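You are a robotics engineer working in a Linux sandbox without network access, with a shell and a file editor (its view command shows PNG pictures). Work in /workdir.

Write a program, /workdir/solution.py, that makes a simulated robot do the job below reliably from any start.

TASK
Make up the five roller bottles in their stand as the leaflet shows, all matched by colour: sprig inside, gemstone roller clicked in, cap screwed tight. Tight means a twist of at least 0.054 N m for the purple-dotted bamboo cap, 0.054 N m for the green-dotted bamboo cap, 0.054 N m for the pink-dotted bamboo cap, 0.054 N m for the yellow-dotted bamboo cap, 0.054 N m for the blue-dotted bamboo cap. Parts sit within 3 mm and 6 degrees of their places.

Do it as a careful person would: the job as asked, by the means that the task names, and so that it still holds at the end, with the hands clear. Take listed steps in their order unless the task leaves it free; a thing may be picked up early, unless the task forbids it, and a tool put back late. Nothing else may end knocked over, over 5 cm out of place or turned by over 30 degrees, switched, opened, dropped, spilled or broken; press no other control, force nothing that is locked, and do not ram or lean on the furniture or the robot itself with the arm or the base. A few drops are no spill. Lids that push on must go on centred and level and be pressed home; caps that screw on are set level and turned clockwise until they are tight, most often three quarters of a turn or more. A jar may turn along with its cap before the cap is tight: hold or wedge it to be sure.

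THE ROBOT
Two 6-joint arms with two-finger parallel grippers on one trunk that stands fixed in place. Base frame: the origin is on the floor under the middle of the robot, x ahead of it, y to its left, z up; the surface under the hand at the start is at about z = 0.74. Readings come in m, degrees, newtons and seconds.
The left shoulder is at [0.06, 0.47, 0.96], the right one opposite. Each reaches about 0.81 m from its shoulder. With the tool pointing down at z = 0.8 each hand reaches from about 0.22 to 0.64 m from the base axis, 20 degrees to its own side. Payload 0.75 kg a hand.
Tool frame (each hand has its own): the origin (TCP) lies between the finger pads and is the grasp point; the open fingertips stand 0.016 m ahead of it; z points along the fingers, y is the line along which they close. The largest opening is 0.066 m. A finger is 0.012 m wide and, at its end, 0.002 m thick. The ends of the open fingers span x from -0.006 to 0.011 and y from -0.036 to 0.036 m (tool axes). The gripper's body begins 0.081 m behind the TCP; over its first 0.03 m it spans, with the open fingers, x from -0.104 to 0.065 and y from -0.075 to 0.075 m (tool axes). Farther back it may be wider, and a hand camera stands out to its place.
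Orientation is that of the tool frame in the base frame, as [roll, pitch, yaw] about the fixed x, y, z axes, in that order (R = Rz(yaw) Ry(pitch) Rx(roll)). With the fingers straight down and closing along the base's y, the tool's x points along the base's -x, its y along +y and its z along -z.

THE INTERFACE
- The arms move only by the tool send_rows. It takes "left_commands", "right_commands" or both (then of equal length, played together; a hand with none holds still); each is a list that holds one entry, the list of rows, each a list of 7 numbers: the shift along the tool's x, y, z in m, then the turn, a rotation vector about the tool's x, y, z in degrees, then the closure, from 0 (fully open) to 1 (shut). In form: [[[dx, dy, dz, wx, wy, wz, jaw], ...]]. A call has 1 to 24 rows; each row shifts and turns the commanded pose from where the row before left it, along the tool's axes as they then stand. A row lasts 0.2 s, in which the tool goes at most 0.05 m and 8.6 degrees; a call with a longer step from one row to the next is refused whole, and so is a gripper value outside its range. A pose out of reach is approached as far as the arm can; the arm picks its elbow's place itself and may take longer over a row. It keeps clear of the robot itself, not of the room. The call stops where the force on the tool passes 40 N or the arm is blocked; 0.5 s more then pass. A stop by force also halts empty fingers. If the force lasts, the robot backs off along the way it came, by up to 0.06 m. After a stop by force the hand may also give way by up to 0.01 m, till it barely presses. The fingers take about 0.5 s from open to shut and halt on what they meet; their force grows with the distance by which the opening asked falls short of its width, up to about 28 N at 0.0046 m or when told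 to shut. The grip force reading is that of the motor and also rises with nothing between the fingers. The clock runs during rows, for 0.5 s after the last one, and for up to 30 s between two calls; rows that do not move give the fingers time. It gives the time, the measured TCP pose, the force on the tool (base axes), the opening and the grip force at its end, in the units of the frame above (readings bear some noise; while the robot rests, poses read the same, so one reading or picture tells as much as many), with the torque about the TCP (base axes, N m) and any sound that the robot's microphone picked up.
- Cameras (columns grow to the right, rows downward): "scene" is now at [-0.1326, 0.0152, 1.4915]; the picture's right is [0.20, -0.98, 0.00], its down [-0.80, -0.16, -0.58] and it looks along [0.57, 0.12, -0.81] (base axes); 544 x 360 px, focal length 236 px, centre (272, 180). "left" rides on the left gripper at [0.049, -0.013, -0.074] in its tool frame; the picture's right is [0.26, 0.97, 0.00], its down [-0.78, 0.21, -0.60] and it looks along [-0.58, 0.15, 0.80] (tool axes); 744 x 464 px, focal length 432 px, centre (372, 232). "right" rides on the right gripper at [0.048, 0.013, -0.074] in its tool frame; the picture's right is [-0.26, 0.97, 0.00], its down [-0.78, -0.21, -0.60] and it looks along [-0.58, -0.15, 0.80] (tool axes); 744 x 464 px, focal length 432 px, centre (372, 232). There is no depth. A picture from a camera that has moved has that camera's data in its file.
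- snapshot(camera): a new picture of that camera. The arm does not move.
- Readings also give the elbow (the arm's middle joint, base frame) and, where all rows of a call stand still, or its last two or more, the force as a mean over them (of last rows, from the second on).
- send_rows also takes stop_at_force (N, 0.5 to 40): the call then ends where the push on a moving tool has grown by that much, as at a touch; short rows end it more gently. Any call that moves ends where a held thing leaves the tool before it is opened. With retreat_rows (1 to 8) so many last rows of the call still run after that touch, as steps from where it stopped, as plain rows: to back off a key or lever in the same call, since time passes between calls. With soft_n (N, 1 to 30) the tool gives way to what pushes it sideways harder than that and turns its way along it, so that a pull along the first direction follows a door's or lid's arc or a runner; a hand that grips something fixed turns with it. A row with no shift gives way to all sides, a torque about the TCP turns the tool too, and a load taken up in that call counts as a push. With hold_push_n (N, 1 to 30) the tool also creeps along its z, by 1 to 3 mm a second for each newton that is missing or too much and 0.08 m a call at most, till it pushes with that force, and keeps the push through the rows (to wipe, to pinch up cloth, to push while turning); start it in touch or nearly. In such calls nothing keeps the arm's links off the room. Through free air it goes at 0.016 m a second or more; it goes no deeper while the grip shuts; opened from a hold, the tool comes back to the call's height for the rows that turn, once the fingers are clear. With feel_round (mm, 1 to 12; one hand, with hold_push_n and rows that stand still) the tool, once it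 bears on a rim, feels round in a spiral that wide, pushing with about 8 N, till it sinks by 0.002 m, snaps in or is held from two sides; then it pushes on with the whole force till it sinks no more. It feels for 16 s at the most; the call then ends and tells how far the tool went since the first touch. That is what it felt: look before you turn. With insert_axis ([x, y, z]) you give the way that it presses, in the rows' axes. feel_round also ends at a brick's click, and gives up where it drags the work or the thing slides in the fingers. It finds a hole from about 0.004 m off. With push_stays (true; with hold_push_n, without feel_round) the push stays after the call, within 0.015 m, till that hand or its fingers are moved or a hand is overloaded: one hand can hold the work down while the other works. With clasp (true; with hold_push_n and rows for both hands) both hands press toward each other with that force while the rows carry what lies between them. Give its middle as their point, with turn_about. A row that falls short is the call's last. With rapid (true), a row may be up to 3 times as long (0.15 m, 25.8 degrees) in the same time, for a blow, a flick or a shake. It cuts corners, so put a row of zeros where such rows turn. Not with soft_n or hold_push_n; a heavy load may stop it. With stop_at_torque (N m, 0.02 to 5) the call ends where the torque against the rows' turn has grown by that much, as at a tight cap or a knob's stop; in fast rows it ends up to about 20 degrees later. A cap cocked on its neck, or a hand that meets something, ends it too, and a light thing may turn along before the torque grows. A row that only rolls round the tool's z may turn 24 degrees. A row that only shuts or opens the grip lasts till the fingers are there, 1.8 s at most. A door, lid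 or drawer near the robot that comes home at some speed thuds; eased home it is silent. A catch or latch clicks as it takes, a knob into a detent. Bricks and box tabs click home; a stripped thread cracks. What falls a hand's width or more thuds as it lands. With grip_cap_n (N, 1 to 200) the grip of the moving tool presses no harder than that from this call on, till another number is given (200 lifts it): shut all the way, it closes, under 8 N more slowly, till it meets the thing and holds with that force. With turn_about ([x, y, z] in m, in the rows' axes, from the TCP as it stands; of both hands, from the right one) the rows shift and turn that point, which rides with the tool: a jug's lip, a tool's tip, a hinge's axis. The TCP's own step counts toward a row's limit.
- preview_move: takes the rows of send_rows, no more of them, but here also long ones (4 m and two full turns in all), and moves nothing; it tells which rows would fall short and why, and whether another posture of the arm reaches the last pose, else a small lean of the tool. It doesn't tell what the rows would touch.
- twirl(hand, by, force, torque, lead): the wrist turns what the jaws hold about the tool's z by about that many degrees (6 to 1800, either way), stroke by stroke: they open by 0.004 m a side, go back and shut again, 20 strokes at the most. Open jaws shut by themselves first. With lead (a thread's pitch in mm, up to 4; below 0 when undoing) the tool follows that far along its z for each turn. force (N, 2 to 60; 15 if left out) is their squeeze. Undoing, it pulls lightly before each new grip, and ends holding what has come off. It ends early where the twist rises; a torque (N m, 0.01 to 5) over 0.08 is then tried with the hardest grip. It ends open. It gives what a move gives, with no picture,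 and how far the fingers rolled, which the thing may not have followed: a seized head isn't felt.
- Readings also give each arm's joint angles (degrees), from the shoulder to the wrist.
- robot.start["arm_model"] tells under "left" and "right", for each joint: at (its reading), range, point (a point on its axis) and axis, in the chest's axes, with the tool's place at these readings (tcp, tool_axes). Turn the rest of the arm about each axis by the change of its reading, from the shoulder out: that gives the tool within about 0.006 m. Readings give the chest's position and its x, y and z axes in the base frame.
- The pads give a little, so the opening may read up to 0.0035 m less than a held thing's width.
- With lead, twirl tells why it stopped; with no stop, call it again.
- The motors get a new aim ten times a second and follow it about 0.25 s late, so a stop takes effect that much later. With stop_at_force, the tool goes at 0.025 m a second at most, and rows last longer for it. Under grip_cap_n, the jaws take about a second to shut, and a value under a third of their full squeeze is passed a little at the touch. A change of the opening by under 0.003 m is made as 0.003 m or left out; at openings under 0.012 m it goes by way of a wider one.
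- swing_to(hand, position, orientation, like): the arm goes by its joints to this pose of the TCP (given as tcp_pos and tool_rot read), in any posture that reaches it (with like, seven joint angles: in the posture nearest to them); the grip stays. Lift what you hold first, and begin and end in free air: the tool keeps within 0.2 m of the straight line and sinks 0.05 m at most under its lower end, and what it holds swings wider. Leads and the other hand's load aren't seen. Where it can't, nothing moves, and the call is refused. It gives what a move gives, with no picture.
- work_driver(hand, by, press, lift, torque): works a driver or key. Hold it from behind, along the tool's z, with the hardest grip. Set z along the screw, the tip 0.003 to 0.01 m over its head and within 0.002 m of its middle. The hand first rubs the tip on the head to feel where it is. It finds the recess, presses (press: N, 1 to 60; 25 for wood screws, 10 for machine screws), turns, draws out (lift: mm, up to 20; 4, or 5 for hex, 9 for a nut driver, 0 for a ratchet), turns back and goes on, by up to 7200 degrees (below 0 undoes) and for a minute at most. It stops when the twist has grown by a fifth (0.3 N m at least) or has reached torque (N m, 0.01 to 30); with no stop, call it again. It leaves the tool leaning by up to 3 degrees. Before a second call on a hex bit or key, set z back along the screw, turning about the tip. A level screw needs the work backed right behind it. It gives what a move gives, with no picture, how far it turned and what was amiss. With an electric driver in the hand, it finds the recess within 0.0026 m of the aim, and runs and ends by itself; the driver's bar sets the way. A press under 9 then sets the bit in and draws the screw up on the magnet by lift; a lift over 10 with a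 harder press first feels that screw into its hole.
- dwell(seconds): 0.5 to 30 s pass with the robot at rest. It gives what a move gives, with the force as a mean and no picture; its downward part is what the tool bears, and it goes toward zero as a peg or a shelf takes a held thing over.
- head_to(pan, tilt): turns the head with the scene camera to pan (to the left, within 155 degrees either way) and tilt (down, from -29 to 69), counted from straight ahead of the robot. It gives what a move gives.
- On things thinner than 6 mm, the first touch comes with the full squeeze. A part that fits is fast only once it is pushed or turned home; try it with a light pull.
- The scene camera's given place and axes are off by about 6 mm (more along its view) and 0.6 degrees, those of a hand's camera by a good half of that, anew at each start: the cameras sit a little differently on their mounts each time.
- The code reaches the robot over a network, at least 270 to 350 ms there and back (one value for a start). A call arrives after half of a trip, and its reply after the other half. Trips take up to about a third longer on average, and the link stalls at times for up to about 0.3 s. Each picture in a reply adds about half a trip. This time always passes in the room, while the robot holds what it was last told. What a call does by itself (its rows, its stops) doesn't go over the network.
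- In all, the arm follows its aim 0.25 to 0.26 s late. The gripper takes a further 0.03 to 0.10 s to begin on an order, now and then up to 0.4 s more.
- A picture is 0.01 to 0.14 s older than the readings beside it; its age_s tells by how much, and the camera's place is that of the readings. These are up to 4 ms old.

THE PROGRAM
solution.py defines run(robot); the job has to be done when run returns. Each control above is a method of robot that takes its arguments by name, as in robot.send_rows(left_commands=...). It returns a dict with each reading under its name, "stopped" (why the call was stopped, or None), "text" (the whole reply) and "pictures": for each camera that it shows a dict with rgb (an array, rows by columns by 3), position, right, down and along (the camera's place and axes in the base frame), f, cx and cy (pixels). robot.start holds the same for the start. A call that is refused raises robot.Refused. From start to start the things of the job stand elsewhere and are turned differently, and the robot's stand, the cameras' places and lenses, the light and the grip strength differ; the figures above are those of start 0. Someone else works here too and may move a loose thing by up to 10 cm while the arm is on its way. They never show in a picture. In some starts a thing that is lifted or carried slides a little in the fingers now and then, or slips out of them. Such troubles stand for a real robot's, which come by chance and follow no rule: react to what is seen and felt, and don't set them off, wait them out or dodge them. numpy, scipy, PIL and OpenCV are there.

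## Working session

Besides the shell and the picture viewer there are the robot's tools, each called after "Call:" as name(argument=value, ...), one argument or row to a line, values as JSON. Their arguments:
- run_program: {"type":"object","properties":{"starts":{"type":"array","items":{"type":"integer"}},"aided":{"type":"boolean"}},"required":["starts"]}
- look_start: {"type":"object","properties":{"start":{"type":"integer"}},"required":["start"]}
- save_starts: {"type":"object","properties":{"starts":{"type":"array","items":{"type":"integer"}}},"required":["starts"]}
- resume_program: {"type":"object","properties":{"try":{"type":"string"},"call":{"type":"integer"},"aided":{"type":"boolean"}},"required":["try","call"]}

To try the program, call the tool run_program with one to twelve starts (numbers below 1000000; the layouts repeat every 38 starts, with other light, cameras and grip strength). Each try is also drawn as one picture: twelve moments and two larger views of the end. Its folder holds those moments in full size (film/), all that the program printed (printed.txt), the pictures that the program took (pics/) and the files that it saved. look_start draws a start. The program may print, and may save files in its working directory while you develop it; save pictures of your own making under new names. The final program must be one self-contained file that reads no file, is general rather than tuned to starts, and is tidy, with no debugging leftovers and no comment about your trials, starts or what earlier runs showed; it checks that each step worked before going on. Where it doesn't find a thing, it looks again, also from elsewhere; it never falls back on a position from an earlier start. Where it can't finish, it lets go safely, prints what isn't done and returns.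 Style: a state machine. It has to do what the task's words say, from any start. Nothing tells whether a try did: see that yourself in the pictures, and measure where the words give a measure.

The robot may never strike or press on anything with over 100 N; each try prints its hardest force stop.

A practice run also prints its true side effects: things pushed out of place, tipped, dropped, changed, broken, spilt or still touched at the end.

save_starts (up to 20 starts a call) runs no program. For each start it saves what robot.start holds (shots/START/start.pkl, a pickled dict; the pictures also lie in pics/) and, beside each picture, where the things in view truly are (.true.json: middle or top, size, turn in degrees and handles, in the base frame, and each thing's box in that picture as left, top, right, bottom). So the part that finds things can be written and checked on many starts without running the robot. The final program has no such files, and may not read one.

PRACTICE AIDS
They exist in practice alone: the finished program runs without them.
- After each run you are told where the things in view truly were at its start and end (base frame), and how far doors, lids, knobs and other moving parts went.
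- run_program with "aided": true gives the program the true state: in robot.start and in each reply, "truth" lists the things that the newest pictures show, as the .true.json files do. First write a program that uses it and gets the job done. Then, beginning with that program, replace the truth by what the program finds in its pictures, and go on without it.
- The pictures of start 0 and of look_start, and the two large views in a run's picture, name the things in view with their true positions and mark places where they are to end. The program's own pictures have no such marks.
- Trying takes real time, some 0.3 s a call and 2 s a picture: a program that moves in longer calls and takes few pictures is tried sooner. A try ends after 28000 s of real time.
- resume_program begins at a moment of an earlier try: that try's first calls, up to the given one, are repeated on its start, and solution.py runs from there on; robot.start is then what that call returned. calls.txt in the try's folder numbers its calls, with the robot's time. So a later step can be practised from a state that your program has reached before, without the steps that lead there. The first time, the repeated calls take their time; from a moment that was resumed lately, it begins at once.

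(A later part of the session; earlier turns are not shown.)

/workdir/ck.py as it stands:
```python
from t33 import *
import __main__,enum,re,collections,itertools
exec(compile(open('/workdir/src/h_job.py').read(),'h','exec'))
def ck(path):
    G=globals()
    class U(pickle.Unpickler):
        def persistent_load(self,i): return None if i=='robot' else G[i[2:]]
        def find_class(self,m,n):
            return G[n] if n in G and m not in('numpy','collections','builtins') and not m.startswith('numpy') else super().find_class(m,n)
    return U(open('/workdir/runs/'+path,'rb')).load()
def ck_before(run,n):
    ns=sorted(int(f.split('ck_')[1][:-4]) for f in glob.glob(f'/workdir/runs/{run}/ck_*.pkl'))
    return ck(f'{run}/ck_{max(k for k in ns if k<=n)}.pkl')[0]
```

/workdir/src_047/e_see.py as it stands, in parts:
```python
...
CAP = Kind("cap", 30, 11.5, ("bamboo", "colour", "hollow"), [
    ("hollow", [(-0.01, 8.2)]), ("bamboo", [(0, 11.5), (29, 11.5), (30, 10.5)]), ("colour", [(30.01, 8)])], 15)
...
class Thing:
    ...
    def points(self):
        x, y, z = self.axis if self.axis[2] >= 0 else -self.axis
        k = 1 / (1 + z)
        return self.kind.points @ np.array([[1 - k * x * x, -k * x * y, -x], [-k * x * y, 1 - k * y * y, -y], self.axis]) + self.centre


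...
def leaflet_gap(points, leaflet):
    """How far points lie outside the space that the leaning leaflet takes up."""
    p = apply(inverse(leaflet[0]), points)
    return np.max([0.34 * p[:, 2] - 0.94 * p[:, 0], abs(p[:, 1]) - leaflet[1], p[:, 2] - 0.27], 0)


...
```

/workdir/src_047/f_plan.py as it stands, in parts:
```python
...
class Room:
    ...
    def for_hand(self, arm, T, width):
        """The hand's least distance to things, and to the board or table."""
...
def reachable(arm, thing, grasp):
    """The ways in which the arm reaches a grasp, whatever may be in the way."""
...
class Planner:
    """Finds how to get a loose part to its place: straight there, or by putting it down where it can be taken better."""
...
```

```bash
cd /workdir; cat src/f_plan.py
```

```text
# ---------------------------------------------------------------- what stands where, and the room that it leaves

OTHER_KIT = [(np.array([0.04, y, TABLE]), np.array([0.6, 1.0, z])) for y, z in ((0.422, 0.001), (0.44, 0.037), (0.57, 0.32))]
ROBOT_DECK = (np.array([-1.0, -1.0, 0.0]), np.array([0.203, 1.0, 0.84]))
FOOT_LEVEL = {BOTTLE.name: HOLE_FLOOR, SPRIG.name: 0.01, ROLLER.name: 0.086, CAP.name: 0.087}
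NECK_TOP = HOLE_FLOOR + BOTTLE.length
BRUSH = 0.0012  # the heavy board and its strips don't mind a touch, so the fingers may come that much nearer to them


def box_gap(points, box):
    out = np.maximum(box[0] - points, points - box[1])
    out[:, 2] = points[:, 2] - box[1][2]
    return np.linalg.norm(np.maximum(out, 0), axis=1) + np.minimum(out.max(1), 0)


class World:
    """Loose parts lie in the board's frame; those made up in the stand are kept in the stand's frame."""

    def __init__(self):
        self.loose, self.made, self.stand, self.leaflet = [], {}, None, None

    def in_stand(self, kind, colour):
        return self.made[kind.name, colour].carried(self.stand)

    def seat(self, kind, colour):
        """The pose in which a part is let go at its place."""
        place = apply(self.stand, [HOLE_X, SLOT_Y[colour], 0])
        return standing(kind, colour, place, NECK_TOP - 0.034 if kind is SPRIG else FOOT_LEVEL[kind.name])

    def is_open(self, spot):
        """Whether a part may be at a spot: neither in the leaflet's pictures nor among the other kit."""
        on_leaflet = self.leaflet is not None and leaflet_gap(spot[None], self.leaflet)[0] < -0.002
        return not on_leaflet and not (spot[:2] > OTHER_KIT[1][0][:2]).all()

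    def room(self, without=()):
        things = [thing for thing in self.loose if not any(thing is other for other in without)]
        things += [thing.carried(self.stand) for key, thing in self.made.items() if key[0] != SPRIG.name and key not in without]
        return Room(self, things)


class Room:
    """Distances to all that may not be touched; nothing counts as free under an overhang."""

    def __init__(self, world, things):
        self.world, rods = world, [(0, 0, -1, 0, 0, 1, 0.01, 0.01)]
        for thing in things:
            kind = thing.kind
            spans = {BOTTLE: ((0, 0.076, 0.0116), (0.076, 0.088, 0.0075)), ROLLER: ((0, 0.008, 0.005), (0.008, 0.021, 0.0072))}
            for low, high, radius in spans.get(kind, ((0, kind.length, kind.radius),)):
                rods.append((*thing.at((low + high) / 2), *thing.axis, (high - low) / 2, radius))
        self.rods = np.array(rods)
        self.to_stand = inverse(world.stand) if world.stand is not None else None

    def gaps(self, points):
        low, high = points.min(0) - 0.07, points.max(0) + 0.07
        rods = self.rods[((self.rods[:, :3] > low) & (self.rods[:, :3] < high))[:, :3].all(1)]
        gaps = [np.full(len(points), 0.05)]
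        if len(rods):
            d = points[:, None] - rods[:, :3]
            d[..., 2] = np.maximum(d[..., 2], 0)
            along = (d * rods[:, 3:6]).sum(-1)
            a, r = abs(along) - rods[:, 6], np.sqrt(np.maximum((d * d).sum(-1) - along ** 2, 0)) - rods[:, 7]
            gaps.append((np.hypot(np.maximum(a, 0), np.maximum(r, 0)) + np.minimum(np.maximum(a, r), 0)).min(1))
        boxes = [(SPRIG_STRIP, BRUSH), (ROLLER_STRIP, BRUSH)] + [(box, 0.0) for box in OTHER_KIT]
        gaps += [box_gap(points, box) + spare for box, spare in boxes if (box[0] < high).all() and (box[1] > low).all()]
        if self.to_stand is not None:
            gaps.append(box_gap(apply(self.to_stand, points), STAND_BOX))
        if self.world.leaflet is not None:
            gaps.append(leaflet_gap(points, self.world.leaflet))
        return np.min(gaps, 0)

    def for_hand(self, arm, T, width):
        """The hand's least distance to things, and to the board or table."""
        points = apply(T, hand_points(width))
        outside = (abs(points[:, :2]) - BOARD[1][:2]).max(1)
        floor = (points[:, 2] - np.where(outside < -BRUSH, 0.0, TABLE) - SKIN).min()
        edge = np.where((outside >= -BRUSH) & (points[:, 2] < 0), outside + BRUSH, 1.0).min()
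        deck = box_gap(apply(arm.cal.to_base, points), ROBOT_DECK).min()
        return min((self.gaps(points) - SKIN).min(), edge, deck), floor


# ---------------------------------------------------------------- grasps and plans

class Grasp:
    """A way to hold a part: the tool's pose in the part's frame (origin in its middle, z along its axis).

    `lean` is the angle between the fingers and the way to the part's foot; with `ends` the pads close on its ends.
    A `shallow` grasp uses the very tips, which lets the hand slant sideways over a lying part."""

    BITE = {"bottle": 0.0078, "sprig": 0.0032, "roller": 0.0054, "cap": 0.0078}

    def __init__(self, kind, lean, roll, height, cost=0.0, ends=False, shallow=False):
        self.kind, self.lean, self.roll, self.cost, self.ends, self.shallow = kind, lean, roll, cost, ends, shallow
        sin, cos = np.sin(np.radians(lean)), abs(np.cos(np.radians(lean)))
        least, most = 0.0 if shallow and kind is SPRIG else 0.003, 0.003 if shallow or (ends and kind is ROLLER) else 0.011
        beyond = np.clip((self.BITE[kind.name] - 0.005 * cos) / max(sin, 0.4), least, most)
        self.point = np.array([0.004, 0, 0.016 - beyond])
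        R = tool_axes(0, lean, roll + 90 * ends)
        self.T = pose(R, UP * (height - kind.length / 2) - R @ self.point)
        self.width = kind.length if ends else {SPRIG: 0.006, ROLLER: 0.0136 if height > 0.005 else 0.0105}.get(kind, 2 * kind.radius)

    def on(self, thing, spin):
        """The tool's pose. The fingers head toward `spin` on a standing part and slant sideways by it on a lying one."""
        across = turn(thing.axis, spin) @ -UP if thing.lies else level(spin)
        y = unit(np.cross(thing.axis, across))
        return pose(np.array([np.cross(y, thing.axis), y, thing.axis]).T, thing.centre) @ self.T


def fitting_grasps(kind):
    """The grasps from which a part can be put in its place."""
    if kind is BOTTLE:
        return [Grasp(kind, lean, roll, height, abs(lean - 25) / 25 + roll / 180 + 0.6 * (height > 0.065))
                for lean in (15, 25, 35, 45, 55) for roll in (0, 180) for height in (0.06, 0.069) if roll == 0 or lean > 30]
    if kind is SPRIG:
        return [Grasp(kind, lean, roll, 0.05 - 0.004 * shallow, abs(lean - 25) / 25 + roll / 120 + 1.5 * shallow, shallow=shallow)
                for lean in (15, 25, 35, 45, 55, 65) for roll in (0, 180) for shallow in (False, True) if lean > 40 or not shallow]
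    height = 0.0155 if kind is ROLLER else 0.021
    return [Grasp(kind, lean, 180, height, (lean - 38) / 15) for lean in (38, 43, 48)]


def carrying_grasps(kind):
    """Further grasps, good for taking a part somewhere else."""
    height = {BOTTLE: 0.046, SPRIG: 0.04, ROLLER: 0.0135, CAP: 0.015}[kind]
    grasps = [Grasp(kind, lean, roll, height, abs(lean - 90) / 60) for lean in (45, 60, 75, 90, 105, 120, 135, 143) for roll in (0, 180)]
    if kind in (ROLLER, CAP):
        grasps += [Grasp(kind, 90, roll, kind.length / 2, 1.5 if kind is CAP else 3.0, ends=True) for roll in (0, 180)]
    return grasps


def awkward_grasps(kind):
    """Grasps for a part that lies against something."""
    heights = {BOTTLE: (0.03, 0.046, 0.064), SPRIG: (0.03, 0.04, 0.05), ROLLER: (0.002, 0.0135, 0.009, 0.017), CAP: (0.008, 0.015, 0.022)}[kind]
    return [Grasp(kind, lean, roll, height, 3 + abs(lean - 90) / 60 + 100 * abs(height - heights[1]), shallow=True)
            for lean in (45, 60, 75, 90, 105, 120, 135) for roll in (0, 180) for height in heights]


GRASPS = {kind.name: (fitting_grasps(kind), carrying_grasps(kind), awkward_grasps(kind)) for kind in (BOTTLE, SPRIG, ROLLER, CAP)}
Hold = collections.namedtuple("Hold", "cost arm grasp spin T q opening")
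Plan = collections.namedtuple("Plan", "cost pick put goal final")


def posture(arm, T):
    """The better joint angles for a pose, with a cost for nearness to a stretched arm or a straight wrist."""
    best = (np.inf, None)
    for q in arm.cal.joints(T):
        if (q > LOW + 7).all() and (q < HIGH - 7).all() and 27 < q[2] < 160:
            cost = (max(0, 60 - q[2]) / 15) ** 2 + (max(0, 24 - abs(q[4])) / 10) ** 2 + (q[3] / 130) ** 2 + (max(0, abs(q[5]) - 150) / 20) ** 2
            if cost < best[0]:
                best = (cost, q)
    return best


def backed(T):
    """Where the hand waits before it closes in on a grasp."""
    return moved(T, 0.012 * UP - 0.04 * T[:3, 2])


def spins(arm, thing, grasp):
    if thing.lies:
        return (0, -10, 10, -20, 20, -30, 30, -42, 42) if grasp.ends or grasp.shallow else (0,)
    return bearing(thing.centre - arm.cal.shoulder) + np.arange(-120, 121, 12)


def reachable(arm, thing, grasp):
    """The ways in which the arm reaches a grasp, whatever may be in the way."""
    if not thing.lies and thing.axis[2] * np.cos(np.radians(grasp.lean)) < 0.35:
        return []
    holds = []
    for spin in spins(arm, thing, grasp):
        T = grasp.on(thing, spin)
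        cost, q = posture(arm, T)
        if q is not None:
            holds.append(Hold(cost + (abs(spin) / 25 if thing.lies else 0), arm, grasp, spin, T, q, None))
    return holds


def cleared(hold, room, gaps=(0.005, 0.0028, 0.0016), picking=True):
    """The hold with the opening that leaves most room and with the cost of what is lacking; None if it doesn't fit."""
    best = None
    for gap in gaps:
        opening = hold.grasp.width + 2 * gap
        space, floor = room.for_hand(hold.arm, hold.T, opening)
        if floor < (-0.001 if hold.grasp.kind is SPRIG or hold.grasp.shallow else 0.0006) or space < -0.003:
            continue
        if picking and space > 0.0005:
            space = min(space, *(room.for_hand(hold.arm, blend(hold.T, backed(hold.T), t), opening)[0] for t in (0.4, 1.0)))
        cost = hold.cost + (max(0, 0.0042 - space) / 0.0015) ** 2 + max(0, 0.0006 - floor) / 0.001 + (gap < 0.0025) * picking * 2
        if space > 0.0005 and (best is None or cost < best.cost):
            best = hold._replace(cost=cost, opening=opening)
        if space > 0.0035:
            break
    return best


def flip_cost(pick, put):
    """The wrist is better not bent through straight with a part in the hand."""
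    return 1.5 * (pick.q[4] * put.q[4] < 0)


def cheapest(holds, check, most=1):
    """The best few holds that pass a check which can only add to their cost."""
    passed = []
    for hold in sorted(holds, key=lambda hold: hold.cost):
        if len(passed) >= most and hold.cost >= passed[most - 1].cost:
            break
        hold = check(hold)
        if hold:
            passed = sorted(passed + [hold], key=lambda hold: hold.cost)
    return passed[:most]


class Planner:
    """Finds how to get a loose part to its place: straight there, or by putting it down where it can be taken better."""

    def __init__(self, world, arms, thing, shunned=()):
        self.world, self.arms, self.thing, self.shunned = world, arms, thing, shunned
        self.fitting, self.carrying, self.awkward = GRASPS[thing.kind.name]
        self.room_now, self.room_without = world.room(), world.room(without=[thing])
        self.fits = {}

    def fitting_hold(self, arm, grasp):
        """The best hold at the part's place in the stand."""
        if (arm, grasp) not in self.fits:
            seat = self.world.seat(self.thing.kind, self.thing.colour or "pink")
            room = self.world.room(without=[self.thing, (BOTTLE.name, self.thing.colour), (ROLLER.name, self.thing.colour)])
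            holds = [hold._replace(cost=1.5 * hold.cost + grasp.cost) for hold in reachable(arm, seat, grasp)
                     if posture(arm, moved(hold.T, 0.045 * UP))[1] is not None]
            self.fits[arm, grasp] = (cheapest(holds, lambda hold: cleared(hold, room, (0.003,), False)) or [None])[0]
        return self.fits[arm, grasp]

    def picks(self, arm, grasp):
        holds = reachable(arm, self.thing, grasp)
        holds = [hold._replace(cost=hold.cost + 3 * sum(abs(hold.q - q).max() < 12 for side, q in self.shunned if side == arm.side)) for hold in holds]
        return cheapest(holds, lambda hold: cleared(hold, self.room_now))

    def direct(self):
        plans = []
        for arm, grasp in itertools.product(self.arms, self.fitting if self.thing.colour else []):
            for pick in self.picks(arm, grasp):
                put = self.fitting_hold(arm, grasp)
                if put:
                    plans.append(Plan(pick.cost + put.cost + flip_cost(pick, put), pick, put, self.world.seat(self.thing.kind, self.thing.colour), True))
        return min(plans, key=lambda plan: plan.cost, default=None)

    def all_picks(self):
        holds = []
        for grasps in self.carrying + self.fitting, self.awkward:
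            if all(hold.cost > 3 for hold in holds):
                holds += [pick._replace(cost=pick.cost + grasp.cost + 0.8 * (grasp in self.fitting and self.thing.lies))
                          for arm in self.arms for grasp in grasps for pick in self.picks(arm, grasp)]
        return sorted(holds, key=lambda hold: hold.cost)

    def resting(self, place, heading):
        if self.thing.kind is BOTTLE and heading is None:
            return standing(BOTTLE, self.thing.colour, place, 0.0)
        return lying(self.thing.kind, self.thing.colour, place, heading, 0.0)

    def free_places(self):
        places = np.array([(x, y, 0.005) for x in np.arange(-0.11, 0.12, 0.03) for y in np.arange(-0.28, 0.29, 0.035)])
        return places[self.room_without.gaps(places) > self.thing.kind.radius + 0.01]

    def is_free(self, goal):
        points = goal.points()[::4]
        return self.room_without.gaps(points).min() > 0.008 and (abs(points[:, :2]) < BOARD[1][:2] - 0.012).all()

    def best_put(self, picks, goal, limit):
        """The cheapest of the picks that can also set the part down in the goal pose, as (cost, pick, put)."""
        best = (limit, None, None)
        for pick in picks:
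            if pick.cost >= best[0]:
                break
            if np.linalg.norm(goal.centre - pick.arm.cal.shoulder) < 0.8:
                holds = [hold for hold in reachable(pick.arm, goal, pick.grasp) if hold.cost + pick.cost < best[0]]
                for put in cheapest(holds, lambda hold: cleared(hold, self.room_without, (0.004,), False)):
                    best = min(best, (pick.cost + put.cost + flip_cost(pick, put), pick, put), key=lambda option: option[0])
        return best

    def staged(self, picks):
        """A plan that sets the part down so that the next grasp can take it to its place."""
        upright = self.thing.kind is BOTTLE and not self.thing.lies
        goals = []
        for arm in self.arms:
            fits = sorted(filter(None, (self.fitting_hold(arm, grasp) for grasp in self.fitting)), key=lambda hold: hold.cost)
            fits = fits[:2] if upright else [fit for fit in fits if (fit.grasp.shallow if self.thing.kind is SPRIG else fit.grasp.lean >= 35)][:3]
            for fit, place in itertools.product(fits, self.free_places()):
                toward = bearing(arm.cal.shoulder - place)
                for heading in [None] if upright else toward + np.arange(-75, 76, 25):
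                    goal = self.resting(place, heading)
                    T = fit.grasp.on(goal, toward + 180 if upright else 0)
                    cost, q = posture(arm, T)
                    cost += fit.cost + 2 * np.linalg.norm(place - self.thing.centre) + 2 * np.linalg.norm(place - fit.T[:3, 3])
                    if q is not None:
                        goals.append((Hold(cost, arm, fit.grasp, 0, T, q, None), goal))
        best, limit = None, 25.0
        for take, goal in sorted(goals, key=lambda pair: pair[0].cost):
            if take.cost + picks[0].cost >= limit - 0.2:
                break
            take = self.is_free(goal) and cleared(take, self.room_without, (0.007,))
            if take:
                cost, pick, put = self.best_put(picks, goal, limit - take.cost)
                if pick:
                    limit = cost + take.cost
                    best = Plan(limit + 3, pick, put, goal, False)
        return best

    def nearer(self, picks, toward):
        """A plan that merely sets the part down in the open, near a point."""
        best, limit = None, 25.0
        for place in sorted(self.free_places(), key=lambda place: np.linalg.norm(place - toward)):
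            detour = 25 * np.linalg.norm(place - toward) + 60 * max(0, 0.04 - self.room_without.gaps(place[None])[0])
            for heading in [None] if self.thing.kind is BOTTLE and not self.thing.lies else range(0, 360, 30):
                goal = self.resting(place, heading)
                if detour + picks[0].cost < limit and np.linalg.norm(goal.centre - self.thing.centre) > 0.03 and self.is_free(goal):
                    cost, pick, put = self.best_put(picks, goal, limit - detour)
                    if pick:
                        limit = cost + detour
                        best = Plan(limit + 8, pick, put, goal, False)
        return best

    def plan(self, moves):
        """The best plan; the more often the part has been moved already, the more a direct one may cost."""
        direct = self.direct()
        if direct and direct.cost < 4.5 + 4 * moves:
            return direct
        picks = self.all_picks()[:14]
        if not picks:
            return None
        plans = [plan for plan in (direct, self.staged(picks)) if plan]
        if not plans or min(plan.cost for plan in plans) > 14:
            between = sum(arm.cal.shoulder for arm in self.arms) / 2
            plans.append(self.nearer(picks, np.array([-0.04, between[1], 0.0])))
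        return min(filter(None, plans), key=lambda plan: plan.cost, default=None)
```

```bash
cd /workdir; ls runs/048_start29 | head -50; grep -n "no way\|PLAN" runs/048_start29/log.txt | tail -20; cat src/h_job.py
```

```text
calls.txt
ck_1081.pkl
ck_113.pkl
ck_1252.pkl
ck_1386.pkl
ck_1398.pkl
ck_1412.pkl
ck_1420.pkl
ck_1436.pkl
ck_1446.pkl
ck_160.pkl
ck_1630.pkl
ck_1645.pkl
ck_1663.pkl
ck_1681.pkl
ck_1699.pkl
ck_1712.pkl
ck_1722.pkl
ck_1781.pkl
ck_1791.pkl
ck_1851.pkl
ck_1861.pkl
ck_1920.pkl
ck_1930.pkl
ck_1991.pkl
ck_2001.pkl
ck_2061.pkl
ck_2071.pkl
ck_209.pkl
ck_2130.pkl
ck_2140.pkl
ck_2153.pkl
ck_2212.pkl
ck_2222.pkl
ck_2283.pkl
ck_2300.pkl
ck_250.pkl
ck_291.pkl
ck_354.pkl
ck_406.pkl
ck_454.pkl
ck_503.pkl
ck_551.pkl
ck_604.pkl
ck_63.pkl
ck_677.pkl
ck_718.pkl
ck_807.pkl
ck_889.pkl
ck_937.pkl
428:1084 PLAN pink cap t=1805
439:1122 PLAN pink cap t=1847
479:1256 PLAN blue cap t=2127
519:1391 PLAN green cap t=2387
529:1408 PLAN a cap t=2401
531:1408  TROUBLE there is no way to take it | w 65.7 [1.1 -164.0 97.1] [ 37.8  31.5 119.5  -1.7 -38.5  96. ]
539:1432 PLAN a cap t=2423
541:1432  TROUBLE there is no way to take it | w 65.7 [-2.8 -164.6 98.5] [ 38.   30.8 120.3  -1.8 -38.2  96.3]
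549:1452 PLAN green cap t=2440
560:1491 PLAN green cap t=2484
600:1641 PLAN a cap t=2748
602:1641  TROUBLE there is no way to take it | w 66.0 [106.8 -167.3 63.6] [ 27.8  43.7  92.9 -44.1 -19.3 138.5]
607:1659 PLAN a cap t=2763
609:1659  TROUBLE there is no way to take it | w 66.0 [105.0 -162.4 63.2] [ 28.3  44.   92.7 -43.  -19.4 137.1]
614:1677 PLAN a cap t=2778
616:1677  TROUBLE there is no way to take it | w 66.0 [107.4 -166.1 64.0] [ 28.1  43.8  92.9 -40.9 -19.4 135.1]
621:1695 PLAN a cap t=2793
623:1695  TROUBLE there is no way to take it | w 66.0 [106.9 -167.8 63.4] [ 27.9  43.8  93.2 -41.6 -19.6 136. ]
628:1708 PLAN a cap t=2804
630:1708  TROUBLE there is no way to take it | w 66.0 [150.0 -145.3 94.9] [ 29.9  48.4  65.7  16.6  25.3 112.8]


# ---------------------------------------------------------------- the job

WORK_AREA = np.array([(-0.21, -0.41), (0.23, 0.43)])
ORDER = (BOTTLE, SPRIG, ROLLER, CAP)
LEAST_MATCH = {BOTTLE: 0.3, SPRIG: 0.22, ROLLER: 0.53, CAP: 0.42}
MOUTH = {BOTTLE: STAND_TOP, SPRIG: NECK_TOP, ROLLER: NECK_TOP, CAP: NECK_TOP + 0.014}
ENTERED = {BOTTLE: STAND_TOP - 0.003, SPRIG: NECK_TOP - 0.026, ROLLER: NECK_TOP - 0.0018, CAP: NECK_TOP - 0.003}
FEELING = {kind: [0 * UP] + [level(heading) * radius for heading in (36, 216, 126, 306) if radius]
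           for kind, radius in ((BOTTLE, 0.002), (SPRIG, 0.002), (ROLLER, 0.0014), (CAP, 0.0015))}
CAP_HOME, THREAD_TURN = 0.082, 560.0
MOST_FAILURES, MOST_TROUBLES = 8, 60

State = enum.Enum("State", "CALIBRATE SURVEY CHOOSE LOCATE PLAN PICK SET_DOWN INSERT PRESS VERIFY REGRIP SCREW TIGHTEN INSPECT RECOVER PARK REPORT DONE")


class Job:
    """The state machine: each state is the method of that name and returns the next state."""

    def __init__(self, robot):
        self.robot, self.world = robot, World()
        self.arms = [Arm(self, side) for side in ("left", "right")]
        self.arm = self.thing = self.held = self.way = self.picture = self.screwing = self.gone_from = None
        self.fast, self.done, self.given_up = set(), set(), set()  # parts clicked or tight; parts seen finished; colours
        self.failures, self.shunned, self.troubles, self.surveys = collections.Counter(), [], 0, 0
        self.outdated, self.clicked, self.putting_back = True, False, 0

    def run(self, state=State.CALIBRATE):
        while state is not State.DONE:
            dev(self, "state", state)
            try:
                state = getattr(self, state.name.lower())()
            except Exception as trouble:
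                print(f"{state.name.lower()} ({self.thing}): {trouble}")
                dev(self, "trouble", trouble)
                self.failures[str(self.thing)] += 1
                self.troubles += 1
                state = State.RECOVER if self.troubles < MOST_TROUBLES + 10 else State.REPORT

    # ------------------------------------------------------------ helpers

    @property
    def key(self):
        return self.thing.kind.name, self.thing.colour

    def call(self, name, **arguments):
        reply = getattr(self.robot, name)(**arguments)
        dev(self, "call", name, reply)
        if "clock" in reply:
            self.clicked |= re.search("heard:.*(snap|click)", reply["text"]) is not None
            for arm in self.arms:
                arm.read(reply)
        return reply

    def use(self, arm):
        """Makes this the working arm and sends the other out of the way."""
        for other in self.arms:
            if other is not arm and abs(other.q - PARKED).max() > 16:
                self.arm = other
                travel(other, self.world.room(), PARKED)
        self.arm = arm or self.arm

    def least_match(self, kind):
        """The match from which a sighting counts; less where parts of that kind have been looked for in vain."""
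        return LEAST_MATCH[kind] * max(0.75, 1 - 0.08 * self.failures[f"finding a {kind.name}"])

    def not_found(self, thing):
        self.failures.update([str(thing), f"finding a {thing.kind.name}"])
        self.outdated = True
        return State.CHOOSE

    def nearest_arm(self, point):
        return min(self.arms, key=lambda arm: np.linalg.norm(point - arm.cal.shoulder))

    def watch(self, target, wish, without=()):
        """A close picture of a target, by the working arm if that can see it well."""
        room = self.world.room()
        for arm in sorted(self.arms, key=lambda arm: np.linalg.norm(target - arm.cal.shoulder) - 0.08 * (arm is self.arm)):
            q = viewpoint(arm, room, self.world.room(without), target, wish)
            if q is not None:
                self.use(arm)
                arm.open()
                travel(arm, room, q)
                return arm.look()
        raise NoView("there is no place to look from")

    def seen_in_place(self, kind, colour):
        """The height of a part's foot at its place in the stand, or None if it isn't there.

        Looks from up to three sides, till the part shows and the stand is seen where it was seen the time before."""
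        world, stand_seen, height = self.world, False, None
        for back in (-1, 0, 0.8), (-0.8, 0.6, 0.8), (-0.8, -0.6, 0.8):
            target = apply(world.stand, [HOLE_X, SLOT_Y[colour], 0.06])
            picture = self.watch(target, lambda way: 4 * np.linalg.norm(way - unit(back)), [(part.name, colour) for part in ORDER])
            stand, count = fit_stand(world.stand, [picture], fine=False)
            dev(self, "stand", stand, count)
            if count >= 2:
                jump = np.linalg.norm(apply(stand @ inverse(world.stand), target) - target)
                world.stand, stand_seen = stand, True
                height = height_in_place(world.seat(BOTTLE, colour), kind, picture) or height
                dev(self, "height", kind, colour, height)
                if height is not None and jump < 0.0015:
                    break
        if not stand_seen:
            self.outdated = True
            raise Trouble("the stand isn't where it was")
        return height

    def stand_shows(self, picture):
        """Whether a picture shows the stand, or a bottle in it, where it is thought to be."""
        world = self.world
        stand, count = fit_stand(world.stand, [picture], fine=False)
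        if count and np.linalg.norm(stand[:3, 3] - world.stand[:3, 3]) < 0.003:
            return True
        for bottle in (world.in_stand(BOTTLE, colour) for colour in COLOURS if (BOTTLE.name, colour) in world.made):
            seen, match = still_there(bottle, [picture])
            if match > LEAST_MATCH[BOTTLE] and np.linalg.norm(seen.centre - bottle.centre) < 0.004:
                return True
        return False

    def holding(self, picture):
        """Whether the part is still in the fingers; the opening doesn't tell that of a sprig, but a picture does."""
        if self.held.kind is SPRIG:
            return in_hand(self.held, picture)[1] > 0.12
        return self.arm.width > self.way.pick.grasp.width - 0.006

    def carry(self, goal, like):
        """Takes the held part over a pose, sees how it sits in the fingers, and gives the tool's pose for the goal."""
        arm = self.arm
        travel(arm, self.world.room(), arm.joints(moved(carrying(self.held, goal, like.T), 0.012 * UP), like.q), self.held)
        self.picture = arm.look()
        dev(self, "held")
        if not self.holding(self.picture):
            raise Trouble("it slipped out of the fingers")
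        seen, match = in_hand(self.held, self.picture)
        shift = seen.centre - self.held.centre
        if self.held.kind in (ROLLER, CAP) and not self.way.pick.grasp.ends and match > 0.3:
            self.held.centre += 0.75 * np.clip(shift, -0.0016, 0.0016)
        elif self.held.kind is BOTTLE and match > 0.5 and abs(shift @ self.held.axis) > 0.008:
            self.held.centre += self.held.axis * (shift @ self.held.axis)
        return carrying(self.held, goal, like.T)

    def check_stand(self):
        """Makes sure that nobody has moved the stand; a camera that looks past it is drawn back for that."""
        arm, room, q = self.arm, self.world.room(), self.arm.q
        if self.stand_shows(self.picture):
            return
        back = posture(arm, moved(arm.T, 0.02 * UP - 0.17 * unit(self.picture.T[:3, 2] * [1, 1, 0])))[1]
        if back is None or min(room.for_hand(arm, arm.cal.tool(back), arm.width)) < 0.02:
            return
        travel(arm, room, back, self.held)
        picture = arm.look()
        in_view = sum(len(views_of(stand_dot(self.world.stand, colour), [picture])) for colour in COLOURS)
        dev(self, "note", "second look at the stand", in_view, self.stand_shows(picture))
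        if in_view >= 3 and not self.stand_shows(picture) and not self.failures[str(self.thing)]:
            self.outdated = True
            raise Trouble("the stand isn't where it was")
        travel(arm, room, q, self.held)

    def entry(self, seat):
        """The pose in which a part comes to the mouth. A bottle finds its hole best leaning away from the arm."""
        arm, kind = self.arm, seat.kind
        outward, room = unit((seat.centre - arm.cal.shoulder) * [1, 1, 0]), self.world.room()
        for tilt in (9, 6, 3, 0) if kind is BOTTLE else (0,):
            axis = unit(UP + outward * np.tan(np.radians(tilt)))
            foot = np.r_[seat.centre[:2], MOUTH[kind]] - outward * 0.0013 * (tilt > 0)
            entry = Thing(kind, seat.colour, foot + axis * kind.length / 2, axis)
            T = carrying(self.held, entry, self.way.put.T)
            q = posture(arm, moved(T, 0.024 * UP))[1]
            if q is not None and q[2] > 32 and room.for_hand(arm, moved(T, -0.005 * UP), arm.width)[0] > 0.003:
                break
        return entry

    def note_in_stand(self):
        self.world.made[self.key] = self.world.seat(self.thing.kind, self.thing.colour).carried(inverse(self.world.stand))

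    def approach(self, arm, opening, T, like):
        """Brings an arm's open fingers to the waiting pose of a grasp."""
        self.use(arm)
        arm.open(opening)
        travel(arm, self.world.room(), arm.joints(backed(T), like))

    def let_go(self, gap, away):
        arm = self.arm
        arm.open(arm.width + 2 * gap)
        self.held = None
        arm.glide(0.012 * unit(away[:3, 3] - arm.T[:3, 3]))
        arm.trace(column(arm, arm.q, arm.T[2, 3] + 0.03))

    # ------------------------------------------------------------ states

    def calibrate(self):
        """Finds the work board with the head's camera, which gives the arms a first idea of where it lies."""
        for arm in self.arms:
            if not arm.swing(PARKED):
                raise Trouble("an arm can't get out of the head's view")
        for pan, tilt in (0, 50), (15, 55), (-15, 45), (0, 60):
            self.call("head_to", pan=pan, tilt=tilt)
            board, match = find_board(Picture(self.call("snapshot", camera="scene")["pictures"]["scene"]))
            dev(self, "board", board, match)
            if match > 0.4:
                for arm in self.arms:
                    arm.cal = Calibration(arm.side, board, arm.mount)
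                return State.SURVEY
        print("The work board doesn't show.")
        return State.REPORT

    def survey(self):
        """Looks the whole work area over, which also calibrates the arms, and notes where everything is.

        Later surveys look from other places and farther out, and closely round the spot from which a part has gone."""
        world, pictures = self.world, []
        shift = level(100 * self.surveys) * min(0.03 * self.surveys, 0.06)
        area = WORK_AREA + np.array([[-0.09], [0.09]]) * (self.surveys > 0)
        self.surveys += 1
        if self.gone_from is not None:
            for heading in 45, 135, 225, 315:
                with contextlib.suppress(NoView):
                    pictures.append(self.watch(self.gone_from + 0.06 * level(heading), lambda way: -4 * way[2]))
            self.gone_from = None
        for arm in sorted(self.arms, key=lambda arm: arm is not self.arm):
            self.use(arm)
            arm.open()
            taken = []
            for q in survey_postures(arm, shift):
                travel(arm, world.room(), q)
                taken.append(arm.look())
            if len(arm.cal.views) < 6:
                raise Trouble("too little of the board's grid showed")
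            pictures += [arm.placed(picture) for picture in taken]
        world.leaflet = find_leaflet(pictures) or world.leaflet
        stand = find_stand(pictures, area)
        if stand is None:
            raise Trouble("the stand doesn't show")
        world.stand, world.loose, self.outdated = stand, [], False
        for kind in ORDER:
            missing = [colour for colour in COLOURS if (kind.name, colour) not in world.made]
            for rank, (thing, match) in enumerate(find_all(kind, missing, pictures, area, world.is_open)):
                thing.colour = thing.colour or colour_of(thing, pictures)
                dev(self, "seen", thing, match)
                if match > (self.least_match(kind) if rank < len(missing) else LEAST_MATCH[kind]):
                    world.loose.append(thing)
        return State.CHOOSE

    def choose(self):
        """The leaflet's order: all bottles, all sprigs, all rollers, all caps; of each, the hardest to reach first."""
        world = self.world
        if self.troubles >= MOST_TROUBLES or self.surveys >= 3 * MOST_FAILURES:
            return State.PARK
        if self.outdated:
            return State.SURVEY
        for kind in ORDER:
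            wanted = [colour for colour in COLOURS if (kind.name, colour) not in self.done]
            self.given_up |= {colour for colour in wanted if self.failures[f"{colour} {kind.name}"] >= MOST_FAILURES}
            wanted = [colour for colour in wanted if colour not in self.given_up]
            if not wanted:
                continue
            begun = [colour for colour in wanted if (kind.name, colour) in world.made]
            things = [thing for thing in world.loose if thing.kind is kind and thing.colour in wanted + [None]]
            things = [thing for thing in things if self.failures[str(thing)] < MOST_FAILURES]
            if begun or not things:
                self.thing = world.seat(kind, (begun or wanted)[0])
                return State.VERIFY

            def reach(thing):
                seat = world.seat(kind, thing.colour).centre
                return np.linalg.norm(seat - (self.arms[0] if kind is BOTTLE else self.nearest_arm(seat)).cal.shoulder)

            self.thing = min(things, key=lambda thing: (self.failures[str(thing)], -reach(thing) if thing.colour else -9))
            return State.LOCATE
        return State.INSPECT

    def locate(self):
        """Takes a close look at the chosen part, and a second from elsewhere if it isn't just as expected."""
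        old, kind = self.thing, self.thing.kind
        target = old.at(kind.length / 2 + kind.mark)
        best = unit(UP + 0.7 * old.axis) if old.colour is None else UP if old.lies else None
        self.picture = self.watch(target, lambda way: 4 * (abs(way[2] - 0.75) if best is None else np.linalg.norm(way - best)), [old])
        pictures = [self.picture]
        thing, match = still_there(old, pictures)
        if old.colour is None:
            thing, match = refined(thing, pictures)
            thing.colour = colour_of(thing, pictures)
        dev(self, "seen", thing, match)
        if match < LEAST_MATCH[kind] or np.linalg.norm(thing.foot - old.foot) > 0.0025 or self.failures[str(old)] or not thing.colour:
            first, top = unit(self.picture.T[:3, 3] - target), thing.axis * (thing.colour is None)
            pictures.append(self.watch(target, lambda way: 8 * abs(np.linalg.norm(way - first) - 0.7) - 6 * way @ top, [old]))
            others = [other for other in self.world.loose if other is not old]
            found = [refined(thing, pictures)] + search(kind, old.colour, pictures, (target[:2] - 0.04, target[:2] + 0.04), 3, self.world.is_open)
            found = [pair for pair in found if all(np.linalg.norm(pair[0].centre - other.centre) > 0.008 for other in others)]
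            thing, match = max(found, key=lambda pair: pair[1], default=(thing, 0.0))
            dev(self, "seen", thing, match)
        unmoved = np.linalg.norm(thing.foot - old.foot) < 0.004
        if kind in (ROLLER, CAP) and len(pictures) > 1:
            thing.colour = colour_of(thing, pictures) or (old.colour if unmoved else None)
        self.world.loose.remove(old)
        if match < self.least_match(kind) * (0.8 if unmoved else 1.0):
            self.gone_from = old.centre
            return self.not_found(old)
        self.world.loose.append(thing)
        self.thing = thing
        return State.CHOOSE if thing.colour != old.colour else State.PLAN

    def plan(self):
        self.way = Planner(self.world, self.arms, self.thing, self.shunned).plan(self.failures[f"moving {self.thing}"])
        dev(self, "plan", self.way)
        if self.way is None:
            raise Trouble("there is no way to take it")
        return State.PICK

    def pick(self):
        """Looks once more from right before the part, takes it and lifts it."""
        pick, thing = self.way.pick, self.thing
        arm, grasp = pick.arm, pick.grasp
        self.approach(arm, pick.opening, pick.T, pick.q)
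        picture = arm.look()
        if views_of(thing, [picture]):
            seen, match = still_there(thing, [picture])
            dev(self, "seen", seen, match)
            if match < 0.6 * LEAST_MATCH[thing.kind] and not self.failures[str(thing)]:
                raise Trouble("it isn't where it was")
            seen, match = still_there(thing, [picture, self.picture])
            dev(self, "seen", seen, match)
            if match > LEAST_MATCH[thing.kind]:
                thing.centre, thing.axis = seen.centre, seen.axis
        self.shunned.append((arm.side, pick.q))
        close_in(arm, grasp.on(thing, pick.spin), grasp.point)
        if thing.kind is SPRIG:
            arm.pinch(grasp.point)
        else:
            arm.shut()
        dev(self, "gripped")
        if not -0.0045 < arm.width - grasp.width < 0.003:
            raise Trouble("the fingers didn't get hold of it")
        self.held, self.putting_back = between_pads(thing.carried(inverse(arm.T)), grasp), 0
        self.world.loose.remove(thing)
        arm.glide(UP * (0.026 if thing.kind is SPRIG else 0.012))
        self.shunned.pop()
        return State.INSERT if self.way.final else State.SET_DOWN

    def set_down(self):
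        """Lays the held part on the board, to take it another way."""
        arm, goal, put = self.arm, self.way.goal, self.way.put
        T = self.carry(Thing(goal.kind, goal.colour, goal.centre + 0.015 * UP, goal.axis), put)
        arm.line(moved(T, -0.006 * UP), 0.01)
        descend(arm, self.held.centre, goal.centre - 0.001 * UP, goal.centre[2] + 0.004, TOUCH)
        arm.relax()
        self.thing = Thing(goal.kind, goal.colour, np.r_[apply(arm.T, self.held.centre)[:2], goal.centre[2]], goal.axis)
        self.world.loose.append(self.thing)
        self.let_go((put.opening - put.grasp.width) / 2, backed(arm.T))
        self.failures[f"moving {self.thing}"] += 1
        if self.failures[f"moving {self.thing}"] > 3:
            self.failures[str(self.thing)] += 1
        return State.CHOOSE if self.putting_back or self.failures[f"moving {self.thing}"] > 3 else State.LOCATE

    def insert(self):
        """Lowers the part into or onto its place, trying round about if it meets the rim."""
        arm, kind, colour = self.arm, self.thing.kind, self.thing.colour
        seat, self.clicked = self.world.seat(kind, colour), False
        entry = self.entry(seat)
        T = self.carry(entry.carried(moved(np.eye(4), 0.012 * UP)), self.way.put)
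        self.check_stand()
        dev(self, "target", seat, entry)
        depth, limit, urge = {BOTTLE: (STAND_TOP - 0.005, 5.5, 3.0 * (entry.axis[2] > 0.9999)), SPRIG: (seat.foot[2], 4.5, 0.0),
                              ROLLER: (seat.foot[2] - 0.001, 4.5, 2.0), CAP: (seat.foot[2] - 0.001, 5.5, 3.0)}[kind]
        for offset in FEELING[kind]:
            arm.line(moved(T, offset), 0.006)
            height = descend(arm, self.held.foot, np.r_[entry.foot[:2], depth] + offset, MOUTH[kind], limit, urge)
            dev(self, "lowered", offset, height)
            if height < ENTERED[kind]:
                break
            arm.glide(entry.axis * (max(MOUTH[kind] - height, 0) + 0.012))
            if height > MOUTH[kind] + 0.003:  # it has slid in the fingers
                self.held.centre -= self.held.axis * (height - MOUTH[kind])
                T = moved(T, entry.axis * (height - MOUTH[kind]))
        else:
            self.outdated = True
            raise Trouble("it doesn't go in")
        if kind in (ROLLER, CAP):
            return State.PRESS
        if kind is BOTTLE:
            arm.line(carrying(self.held, standing(kind, colour, seat.centre, 0.016), arm.T), 0.004)
            height = descend(arm, self.held.foot, seat.foot, STAND_TOP, 6.5, 3.0)
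            dev(self, "lowered", offset, height)
            if height > HOLE_FLOOR + 0.008:
                raise Trouble("it doesn't go down")
        arm.relax()
        self.note_in_stand()
        self.let_go(0.003, moved(arm.T, UP))
        return State.VERIFY

    def press(self):
        """Presses a roller until it clicks, or a cap onto the start of its thread."""
        arm, kind, foot = self.arm, self.thing.kind, self.held.foot
        self.note_in_stand()
        self.held, q = None, arm.q
        for force in (4, 8, 11, 14, 17, 20, 24, 28) if kind is ROLLER else (3, 6):
            arm.press(q, foot, -force * UP)
            dev(self, "pressed", force, foot)
            if kind is ROLLER and self.clicked:
                self.fast.add(self.key)
                break
        arm.relax()
        self.let_go(0.003, moved(arm.T, UP))
        return State.VERIFY

    def verify(self):
        """Looks at the part in its place, and tells what is still to be done to it."""
        kind, key = self.thing.kind, self.key
        height = self.seen_in_place(kind, self.thing.colour)
        if height is None and not (kind is ROLLER and key in self.fast):
            self.world.made.pop(key, None)
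            self.fast.discard(key)
            return self.not_found(self.thing)
        self.note_in_stand()
        if kind is ROLLER and key not in self.fast:
            self.failures[str(self.thing)] += 1
            if height > FOOT_LEVEL[ROLLER.name] + 0.0004 or self.failures[str(self.thing)] < 3:
                return State.REGRIP if self.failures[str(self.thing)] < MOST_FAILURES else State.CHOOSE
        if kind is CAP and key in self.fast and height > CAP_HOME + 0.0015:
            self.fast.discard(key)
            raise Trouble("the cap hasn't gone down")
        if kind is CAP and key not in self.fast:
            return State.SCREW
        self.done.add(key)
        return State.CHOOSE

    def regrip(self):
        """Takes hold of a roller that sits in its neck but hasn't clicked, to press it again."""
        seat = self.world.seat(ROLLER, self.thing.colour)
        planner = Planner(self.world, self.arms, seat)
        holds = filter(None, (planner.fitting_hold(arm, grasp) for arm in self.arms for grasp in planner.fitting))
        hold = min(holds, key=lambda hold: hold.cost, default=None)
        if hold is None:
            raise Trouble("there is no way to take it")
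        self.approach(hold.arm, hold.opening, hold.T, hold.q)
        close_in(hold.arm, moved(hold.T, 0.001 * UP), hold.grasp.point)
        hold.arm.shut()
        self.held, self.clicked = seat.carried(inverse(hold.T)), False
        return State.PRESS

    def screw(self):
        """Runs a cap down its thread, stroke by stroke."""
        world, colour = self.world, self.thing.colour
        room = world.room(without=[(kind.name, colour) for kind in ORDER])
        cap = standing(CAP, colour, world.in_stand(BOTTLE, colour).centre, CAP_HOME + 0.002)
        screwing = self.screwing = max((Screwing(arm, room, cap) for arm in self.arms), key=lambda option: option.worth)
        dev(self, "stroke", screwing)
        if len(screwing.path) < 3:
            raise Trouble("there is no room to turn it")
        first = screwing.arm.cal.tool(screwing.path[0])
        self.approach(screwing.arm, screwing.grasp.width + 0.008, first, screwing.path[0])
        close_in(screwing.arm, first, screwing.grasp.point)
        left = THREAD_TURN
        while left > 0:
            left -= max(screwing.plain_stroke(left), 20.0)
        return State.TIGHTEN

    def tighten(self):
        """Turns the cap on with its bottle wedged, toward either side by turns, till the twist has ended two strokes."""
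        rises = 0
        for stroke in range(14):
            rises += self.screwing.wedged_stroke(min(11 + stroke // 2, 13), (-1) ** stroke)
            if rises == 2:
                self.fast.add(self.key)
                self.let_go(0.0, moved(self.arm.T, UP))
                return State.VERIFY
        raise Trouble("the cap doesn't get tight")

    def inspect(self):
        """A last look at every finished bottle."""
        for colour in COLOURS:
            self.thing = self.world.seat(CAP, colour)
            if self.key in self.done and (self.seen_in_place(CAP, colour) or 1.0) > CAP_HOME + 0.0015:
                self.done.discard(self.key)
                raise Trouble("the cap isn't as it was left")
        return State.PARK

    def recover(self):
        """Puts back what the hand still holds, and gets the hand clear."""
        arm = self.arm
        if arm is None:
            return State.CALIBRATE
        arm.relax()
        if self.held is not None and self.putting_back < 4 and self.holding(arm.look()):
            self.putting_back += 1
            self.way = self.way._replace(put=self.way.pick, goal=self.thing, final=False)
            return State.SET_DOWN
        self.outdated |= self.held is not None
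        self.let_go(0.004, backed(arm.T))
        return State.CHOOSE

    def park(self):
        self.use(None)
        return State.REPORT

    def report(self):
        steps = {BOTTLE: "in the stand", SPRIG: "in its bottle", ROLLER: "clicked in", CAP: "screwed tight"}
        left = [f"the {colour} {kind.name} isn't {steps[kind]}" for kind in ORDER for colour in COLOURS if (kind.name, colour) not in self.done]
        print("Not done: " + "; ".join(left) + "." if left else "All five bottles are made up.")
        return State.DONE


def run(robot):
    Job(robot).run()
```

```bash
cd /workdir; cat > t68.py <<'E'
from ck import *
np.set_printoptions(precision=3,suppress=True)
j=ck_before('048_start29',1663);w=j.world
print(w.loose,[ (t.centre*1000,t.axis) for t in w.loose], w.leaflet)
t=[t for t in w.loose if t.kind is CAP and t.colour is None][0]
P=Planner(w,j.arms,t,[])
arm=j.arms[1]
print('shoulder',arm.cal.shoulder,np.linalg.norm(t.centre-arm.cal.shoulder))
for g in P.carrying+P.awkward+P.fitting:
    for h in reachable(arm,t,g):
        r=[np.array(P.room_now.for_hand(arm,h.T,g.width+2*gap))*1000 for gap in (0.005,0.0016)]
        if r[1][0]>-8: print(g.ends,g.shallow,g.lean,g.roll,h.spin,'%.1f'%h.cost,h.q.round(),r)
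print('leaflet gap',leaflet_gap(t.points(),w.leaflet).min())
E
python t68.py; grep -n "def leaflet_gap" -A16 src/*.py | head -60; grep -n "def hand_points" -B12 -A28 src/[a-h]*.py
```

```text
[<dev.Thing object at 0x7f0a103ff620>, <dev.Thing object at 0x7f0a104ab750>] [(array([ 131.34 , -213.715,   15.306]), array([-0.735, -0.655, -0.175])), (array([ 183.981, -169.272,    2.5  ]), array([0.042, 0.999, 0.   ]))] (array([[ 0.999, -0.042,  0.   ,  0.193],
       [ 0.042,  0.999,  0.   , -0.065],
       [ 0.   ,  0.   ,  1.   , -0.009],
       [ 0.   ,  0.   ,  0.   ,  1.   ]]), np.float64(0.2149999999999998))
shoulder [-0.418 -0.504  0.211] 0.7193723063492014
False True 105 0 -30 1.6 [ 29.  62.  51.  -2.  34. -59.] [array([ 0.693, -1.38 ]), array([-2.251,  0.32 ])]
False True 105 0 -42 2.3 [ 31.  58.  64. -29.  17. -34.] [array([-3.316, -3.994]), array([-3.992, -1.719])]
False True 105 180 -30 1.5 [ 28.  61.  52.  -1.  33. 120.] [array([-5.853, -1.38 ]), array([-5.231,  0.32 ])]
False True 105 180 -42 2.4 [ 30.  58.  65. -29.  16. 145.] [array([-5.307, -3.994]), array([-5.907, -1.719])]
False True 105 180 -30 1.6 [ 29.  62.  50.  -2.  34. 121.] [array([-1.097, -1.38 ]), array([-2.972,  0.32 ])]
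False True 105 180 -42 2.3 [ 31.  59.  64. -29.  17. 145.] [array([-2.043, -3.994]), array([-4.57 , -1.719])]
False True 105 180 -42 2.1 [ 31.  59.  62. -28.  18. 145.] [array([-2.043, -3.994]), array([-4.57 , -1.719])]
False True 120 0 -30 1.3 [ 24.  60.  59.  36.  27. -97.] [array([-6.098, -2.165]), array([-4.017, -0.465])]
False True 120 0 -42 3.7 [  25.   57.   69.   70.   11. -135.] [array([-6.06 , -6.007]), array([-5.17 , -6.007])]
False True 120 0 -30 1.3 [ 25.  61.  57.  35.  27. -95.] [array([-3.723, -2.165]), array([-5.785, -0.465])]
False True 120 0 -42 3.8 [  26.   58.   68.   65.   11. -130.] [array([-3.422, -6.007]), array([-5.176, -6.007])]
False True 120 0 -30 1.4 [ 25.  62.  55.  33.  27. -93.] [array([ 0.031, -2.165]), array([-2.704, -0.465])]
False True 120 0 -42 3.7 [  27.   59.   67.   60.   10. -125.] [array([-2.649, -6.007]), array([-5.176, -6.007])]
False True 120 180 -30 1.3 [23. 60. 59. 38. 27. 81.] [array([ 0.24 , -2.165]), array([-2.704, -0.465])]
False True 120 180 -42 3.6 [25. 58. 70. 72. 11. 41.] [array([ -2.649, -14.181]), array([ -5.17 , -14.181])]
False True 120 180 -30 1.3 [24. 61. 58. 36. 27. 83.] [array([-3.435, -2.165]), array([-2.704, -0.465])]
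False True 120 180 -42 3.7 [25. 58. 68. 68. 11. 46.] [array([ -2.649, -14.181]), array([ -5.176, -14.181])]
False True 120 180 -30 1.3 [24. 62. 56. 35. 27. 85.] [array([-4.984, -2.165]), array([-4.543, -0.465])]
False True 120 180 -42 3.7 [26. 59. 67. 64. 11. 51.] [array([ -5.247, -14.181]), array([ -5.176, -14.181])]
False True 135 0 -42 2.1 [ 20.  61.  68. -85. -28.  16.] [array([ -3.023, -18.816]), array([ -5.55 , -18.816])]
False True 135 0 -42 2.1 [ 21.  61.  67. -85. -27.  17.] [array([ -3.023, -18.816]), array([ -5.55 , -18.816])]
False True 135 0 -42 2.1 [ 21.  62.  65. -86. -27.  19.] [array([ -3.38 , -18.816]), array([ -5.55 , -18.816])]
False True 135 180 -42 2.2 [19. 62. 67. 95. 29. 16.] [array([ -3.332, -30.376]), array([ -5.55 , -30.376])]
False True 135 180 -42 2.2 [20. 62. 66. 94. 28. 17.] [array([ -3.023, -30.376]), array([ -5.55 , -30.376])]
False True 135 180 -42 2.2 [21. 63. 65. 94. 28. 19.] [array([ -3.023, -30.376]), array([ -5.55 , -30.376])]
leaflet gap 0.0034553059810368786
src/e_see.py:469:def leaflet_gap(points, leaflet):
src/e_see.py-470-    """How far points lie outside the space that the leaning leaflet takes up."""
src/e_see.py-471-    p = apply(inverse(leaflet[0]), points)
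src/e_see.py-472-    return np.max([0.34 * p[:, 2] - 0.94 * p[:, 0], abs(p[:, 1]) - leaflet[1], p[:, 2] - 0.27], 0)
src/e_see.py-473-
src/e_see.py-474-
src/e_see.py-475-def sprig_inside(bottle, picture):
src/e_see.py-476-    """How much the oil under a bottle's band varies from side to side, as it does with a sprig in it."""
src/e_see.py-477-    sideways = unit(np.cross(bottle.centre - picture.T[:3, 3], UP))
src/e_see.py-478-    u, z = np.meshgrid(np.arange(-0.007, 0.0071, 0.0005), np.arange(0.032, 0.045, 0.0005))
src/e_see.py-479-    strip = sample(picture.rgb, picture.project(bottle.foot + u[..., None] * sideways + z[..., None] * UP))
src/e_see.py-480-    red, blue, light = tints(blurred(strip.astype(np.float32), 1.2)[:, 4:-4] + 8)
src/e_see.py-481-    return float(np.median(np.linalg.norm(np.ptp([red, 0.5 * blue, 0.5 * light], axis=2), axis=0)))
src/e_see.py-482-
src/e_see.py-483-
src/e_see.py-484-def height_in_place(seat, kind, picture):
src/e_see.py-485-    """The height of a part's foot in or on the bottle that belongs in a seat; None if the picture doesn't show it there."""
src/d_shape.py-14-    return points[((points == low) | (points == high)).any(1)]
src/d_shape.py-15-
src/d_shape.py-16-
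src/d_shape.py-17-FINGER = np.vstack([along_edges(edge, 5.0) for edge in (
src/d_shape.py-18-    [(-22, 4, -72), (-31, 3, -42), (-1, 0, 16), (9, 0, 16), (17, 2, -25), (27, 3, -38), (27, 4, -52)],
src/d_shape.py-19-    [(-25, 28, -72), (-31, 28, -42), (-27, 26, -32), (-1, 2, 16), (9, 2, 16), (17, 23, -25), (27, 28, -38), (27, 28, -52), (20, 28, -72)],
src/d_shape.py-20-    [(4, 2, 16), (-4, 26, -32)])]) / 1000
src/d_shape.py-21-BODY = np.vstack([box_skin(low, high, 16.0) for low, high in (
src/d_shape.py-22-    ((-36, -77, -98), (22, 77, -72)), ((22, -77, -100), (33, 77, -95)), ((38, -24, -94), (65, 24, -70)),
src/d_shape.py-23-    ((-34, -32, -215), (32, 32, -98)), ((-104, -40, -155), (-34, 40, -92)))]) / 1000
src/d_shape.py-24-
src/d_shape.py-25-
src/d_shape.py:26:def hand_points(width):
src/d_shape.py-27-    """Points on the hand, tool axes; the fingers' come first."""
src/d_shape.py-28-    finger = FINGER + [0, width / 2, 0]
src/d_shape.py-29-    return np.vstack([finger, finger * [1, -1, 1], BODY])
src/d_shape.py-30-
src/d_shape.py-31-
src/d_shape.py-32-SKIN = np.r_[np.zeros(2 * len(FINGER)), np.full(len(BODY), 0.005)]
```

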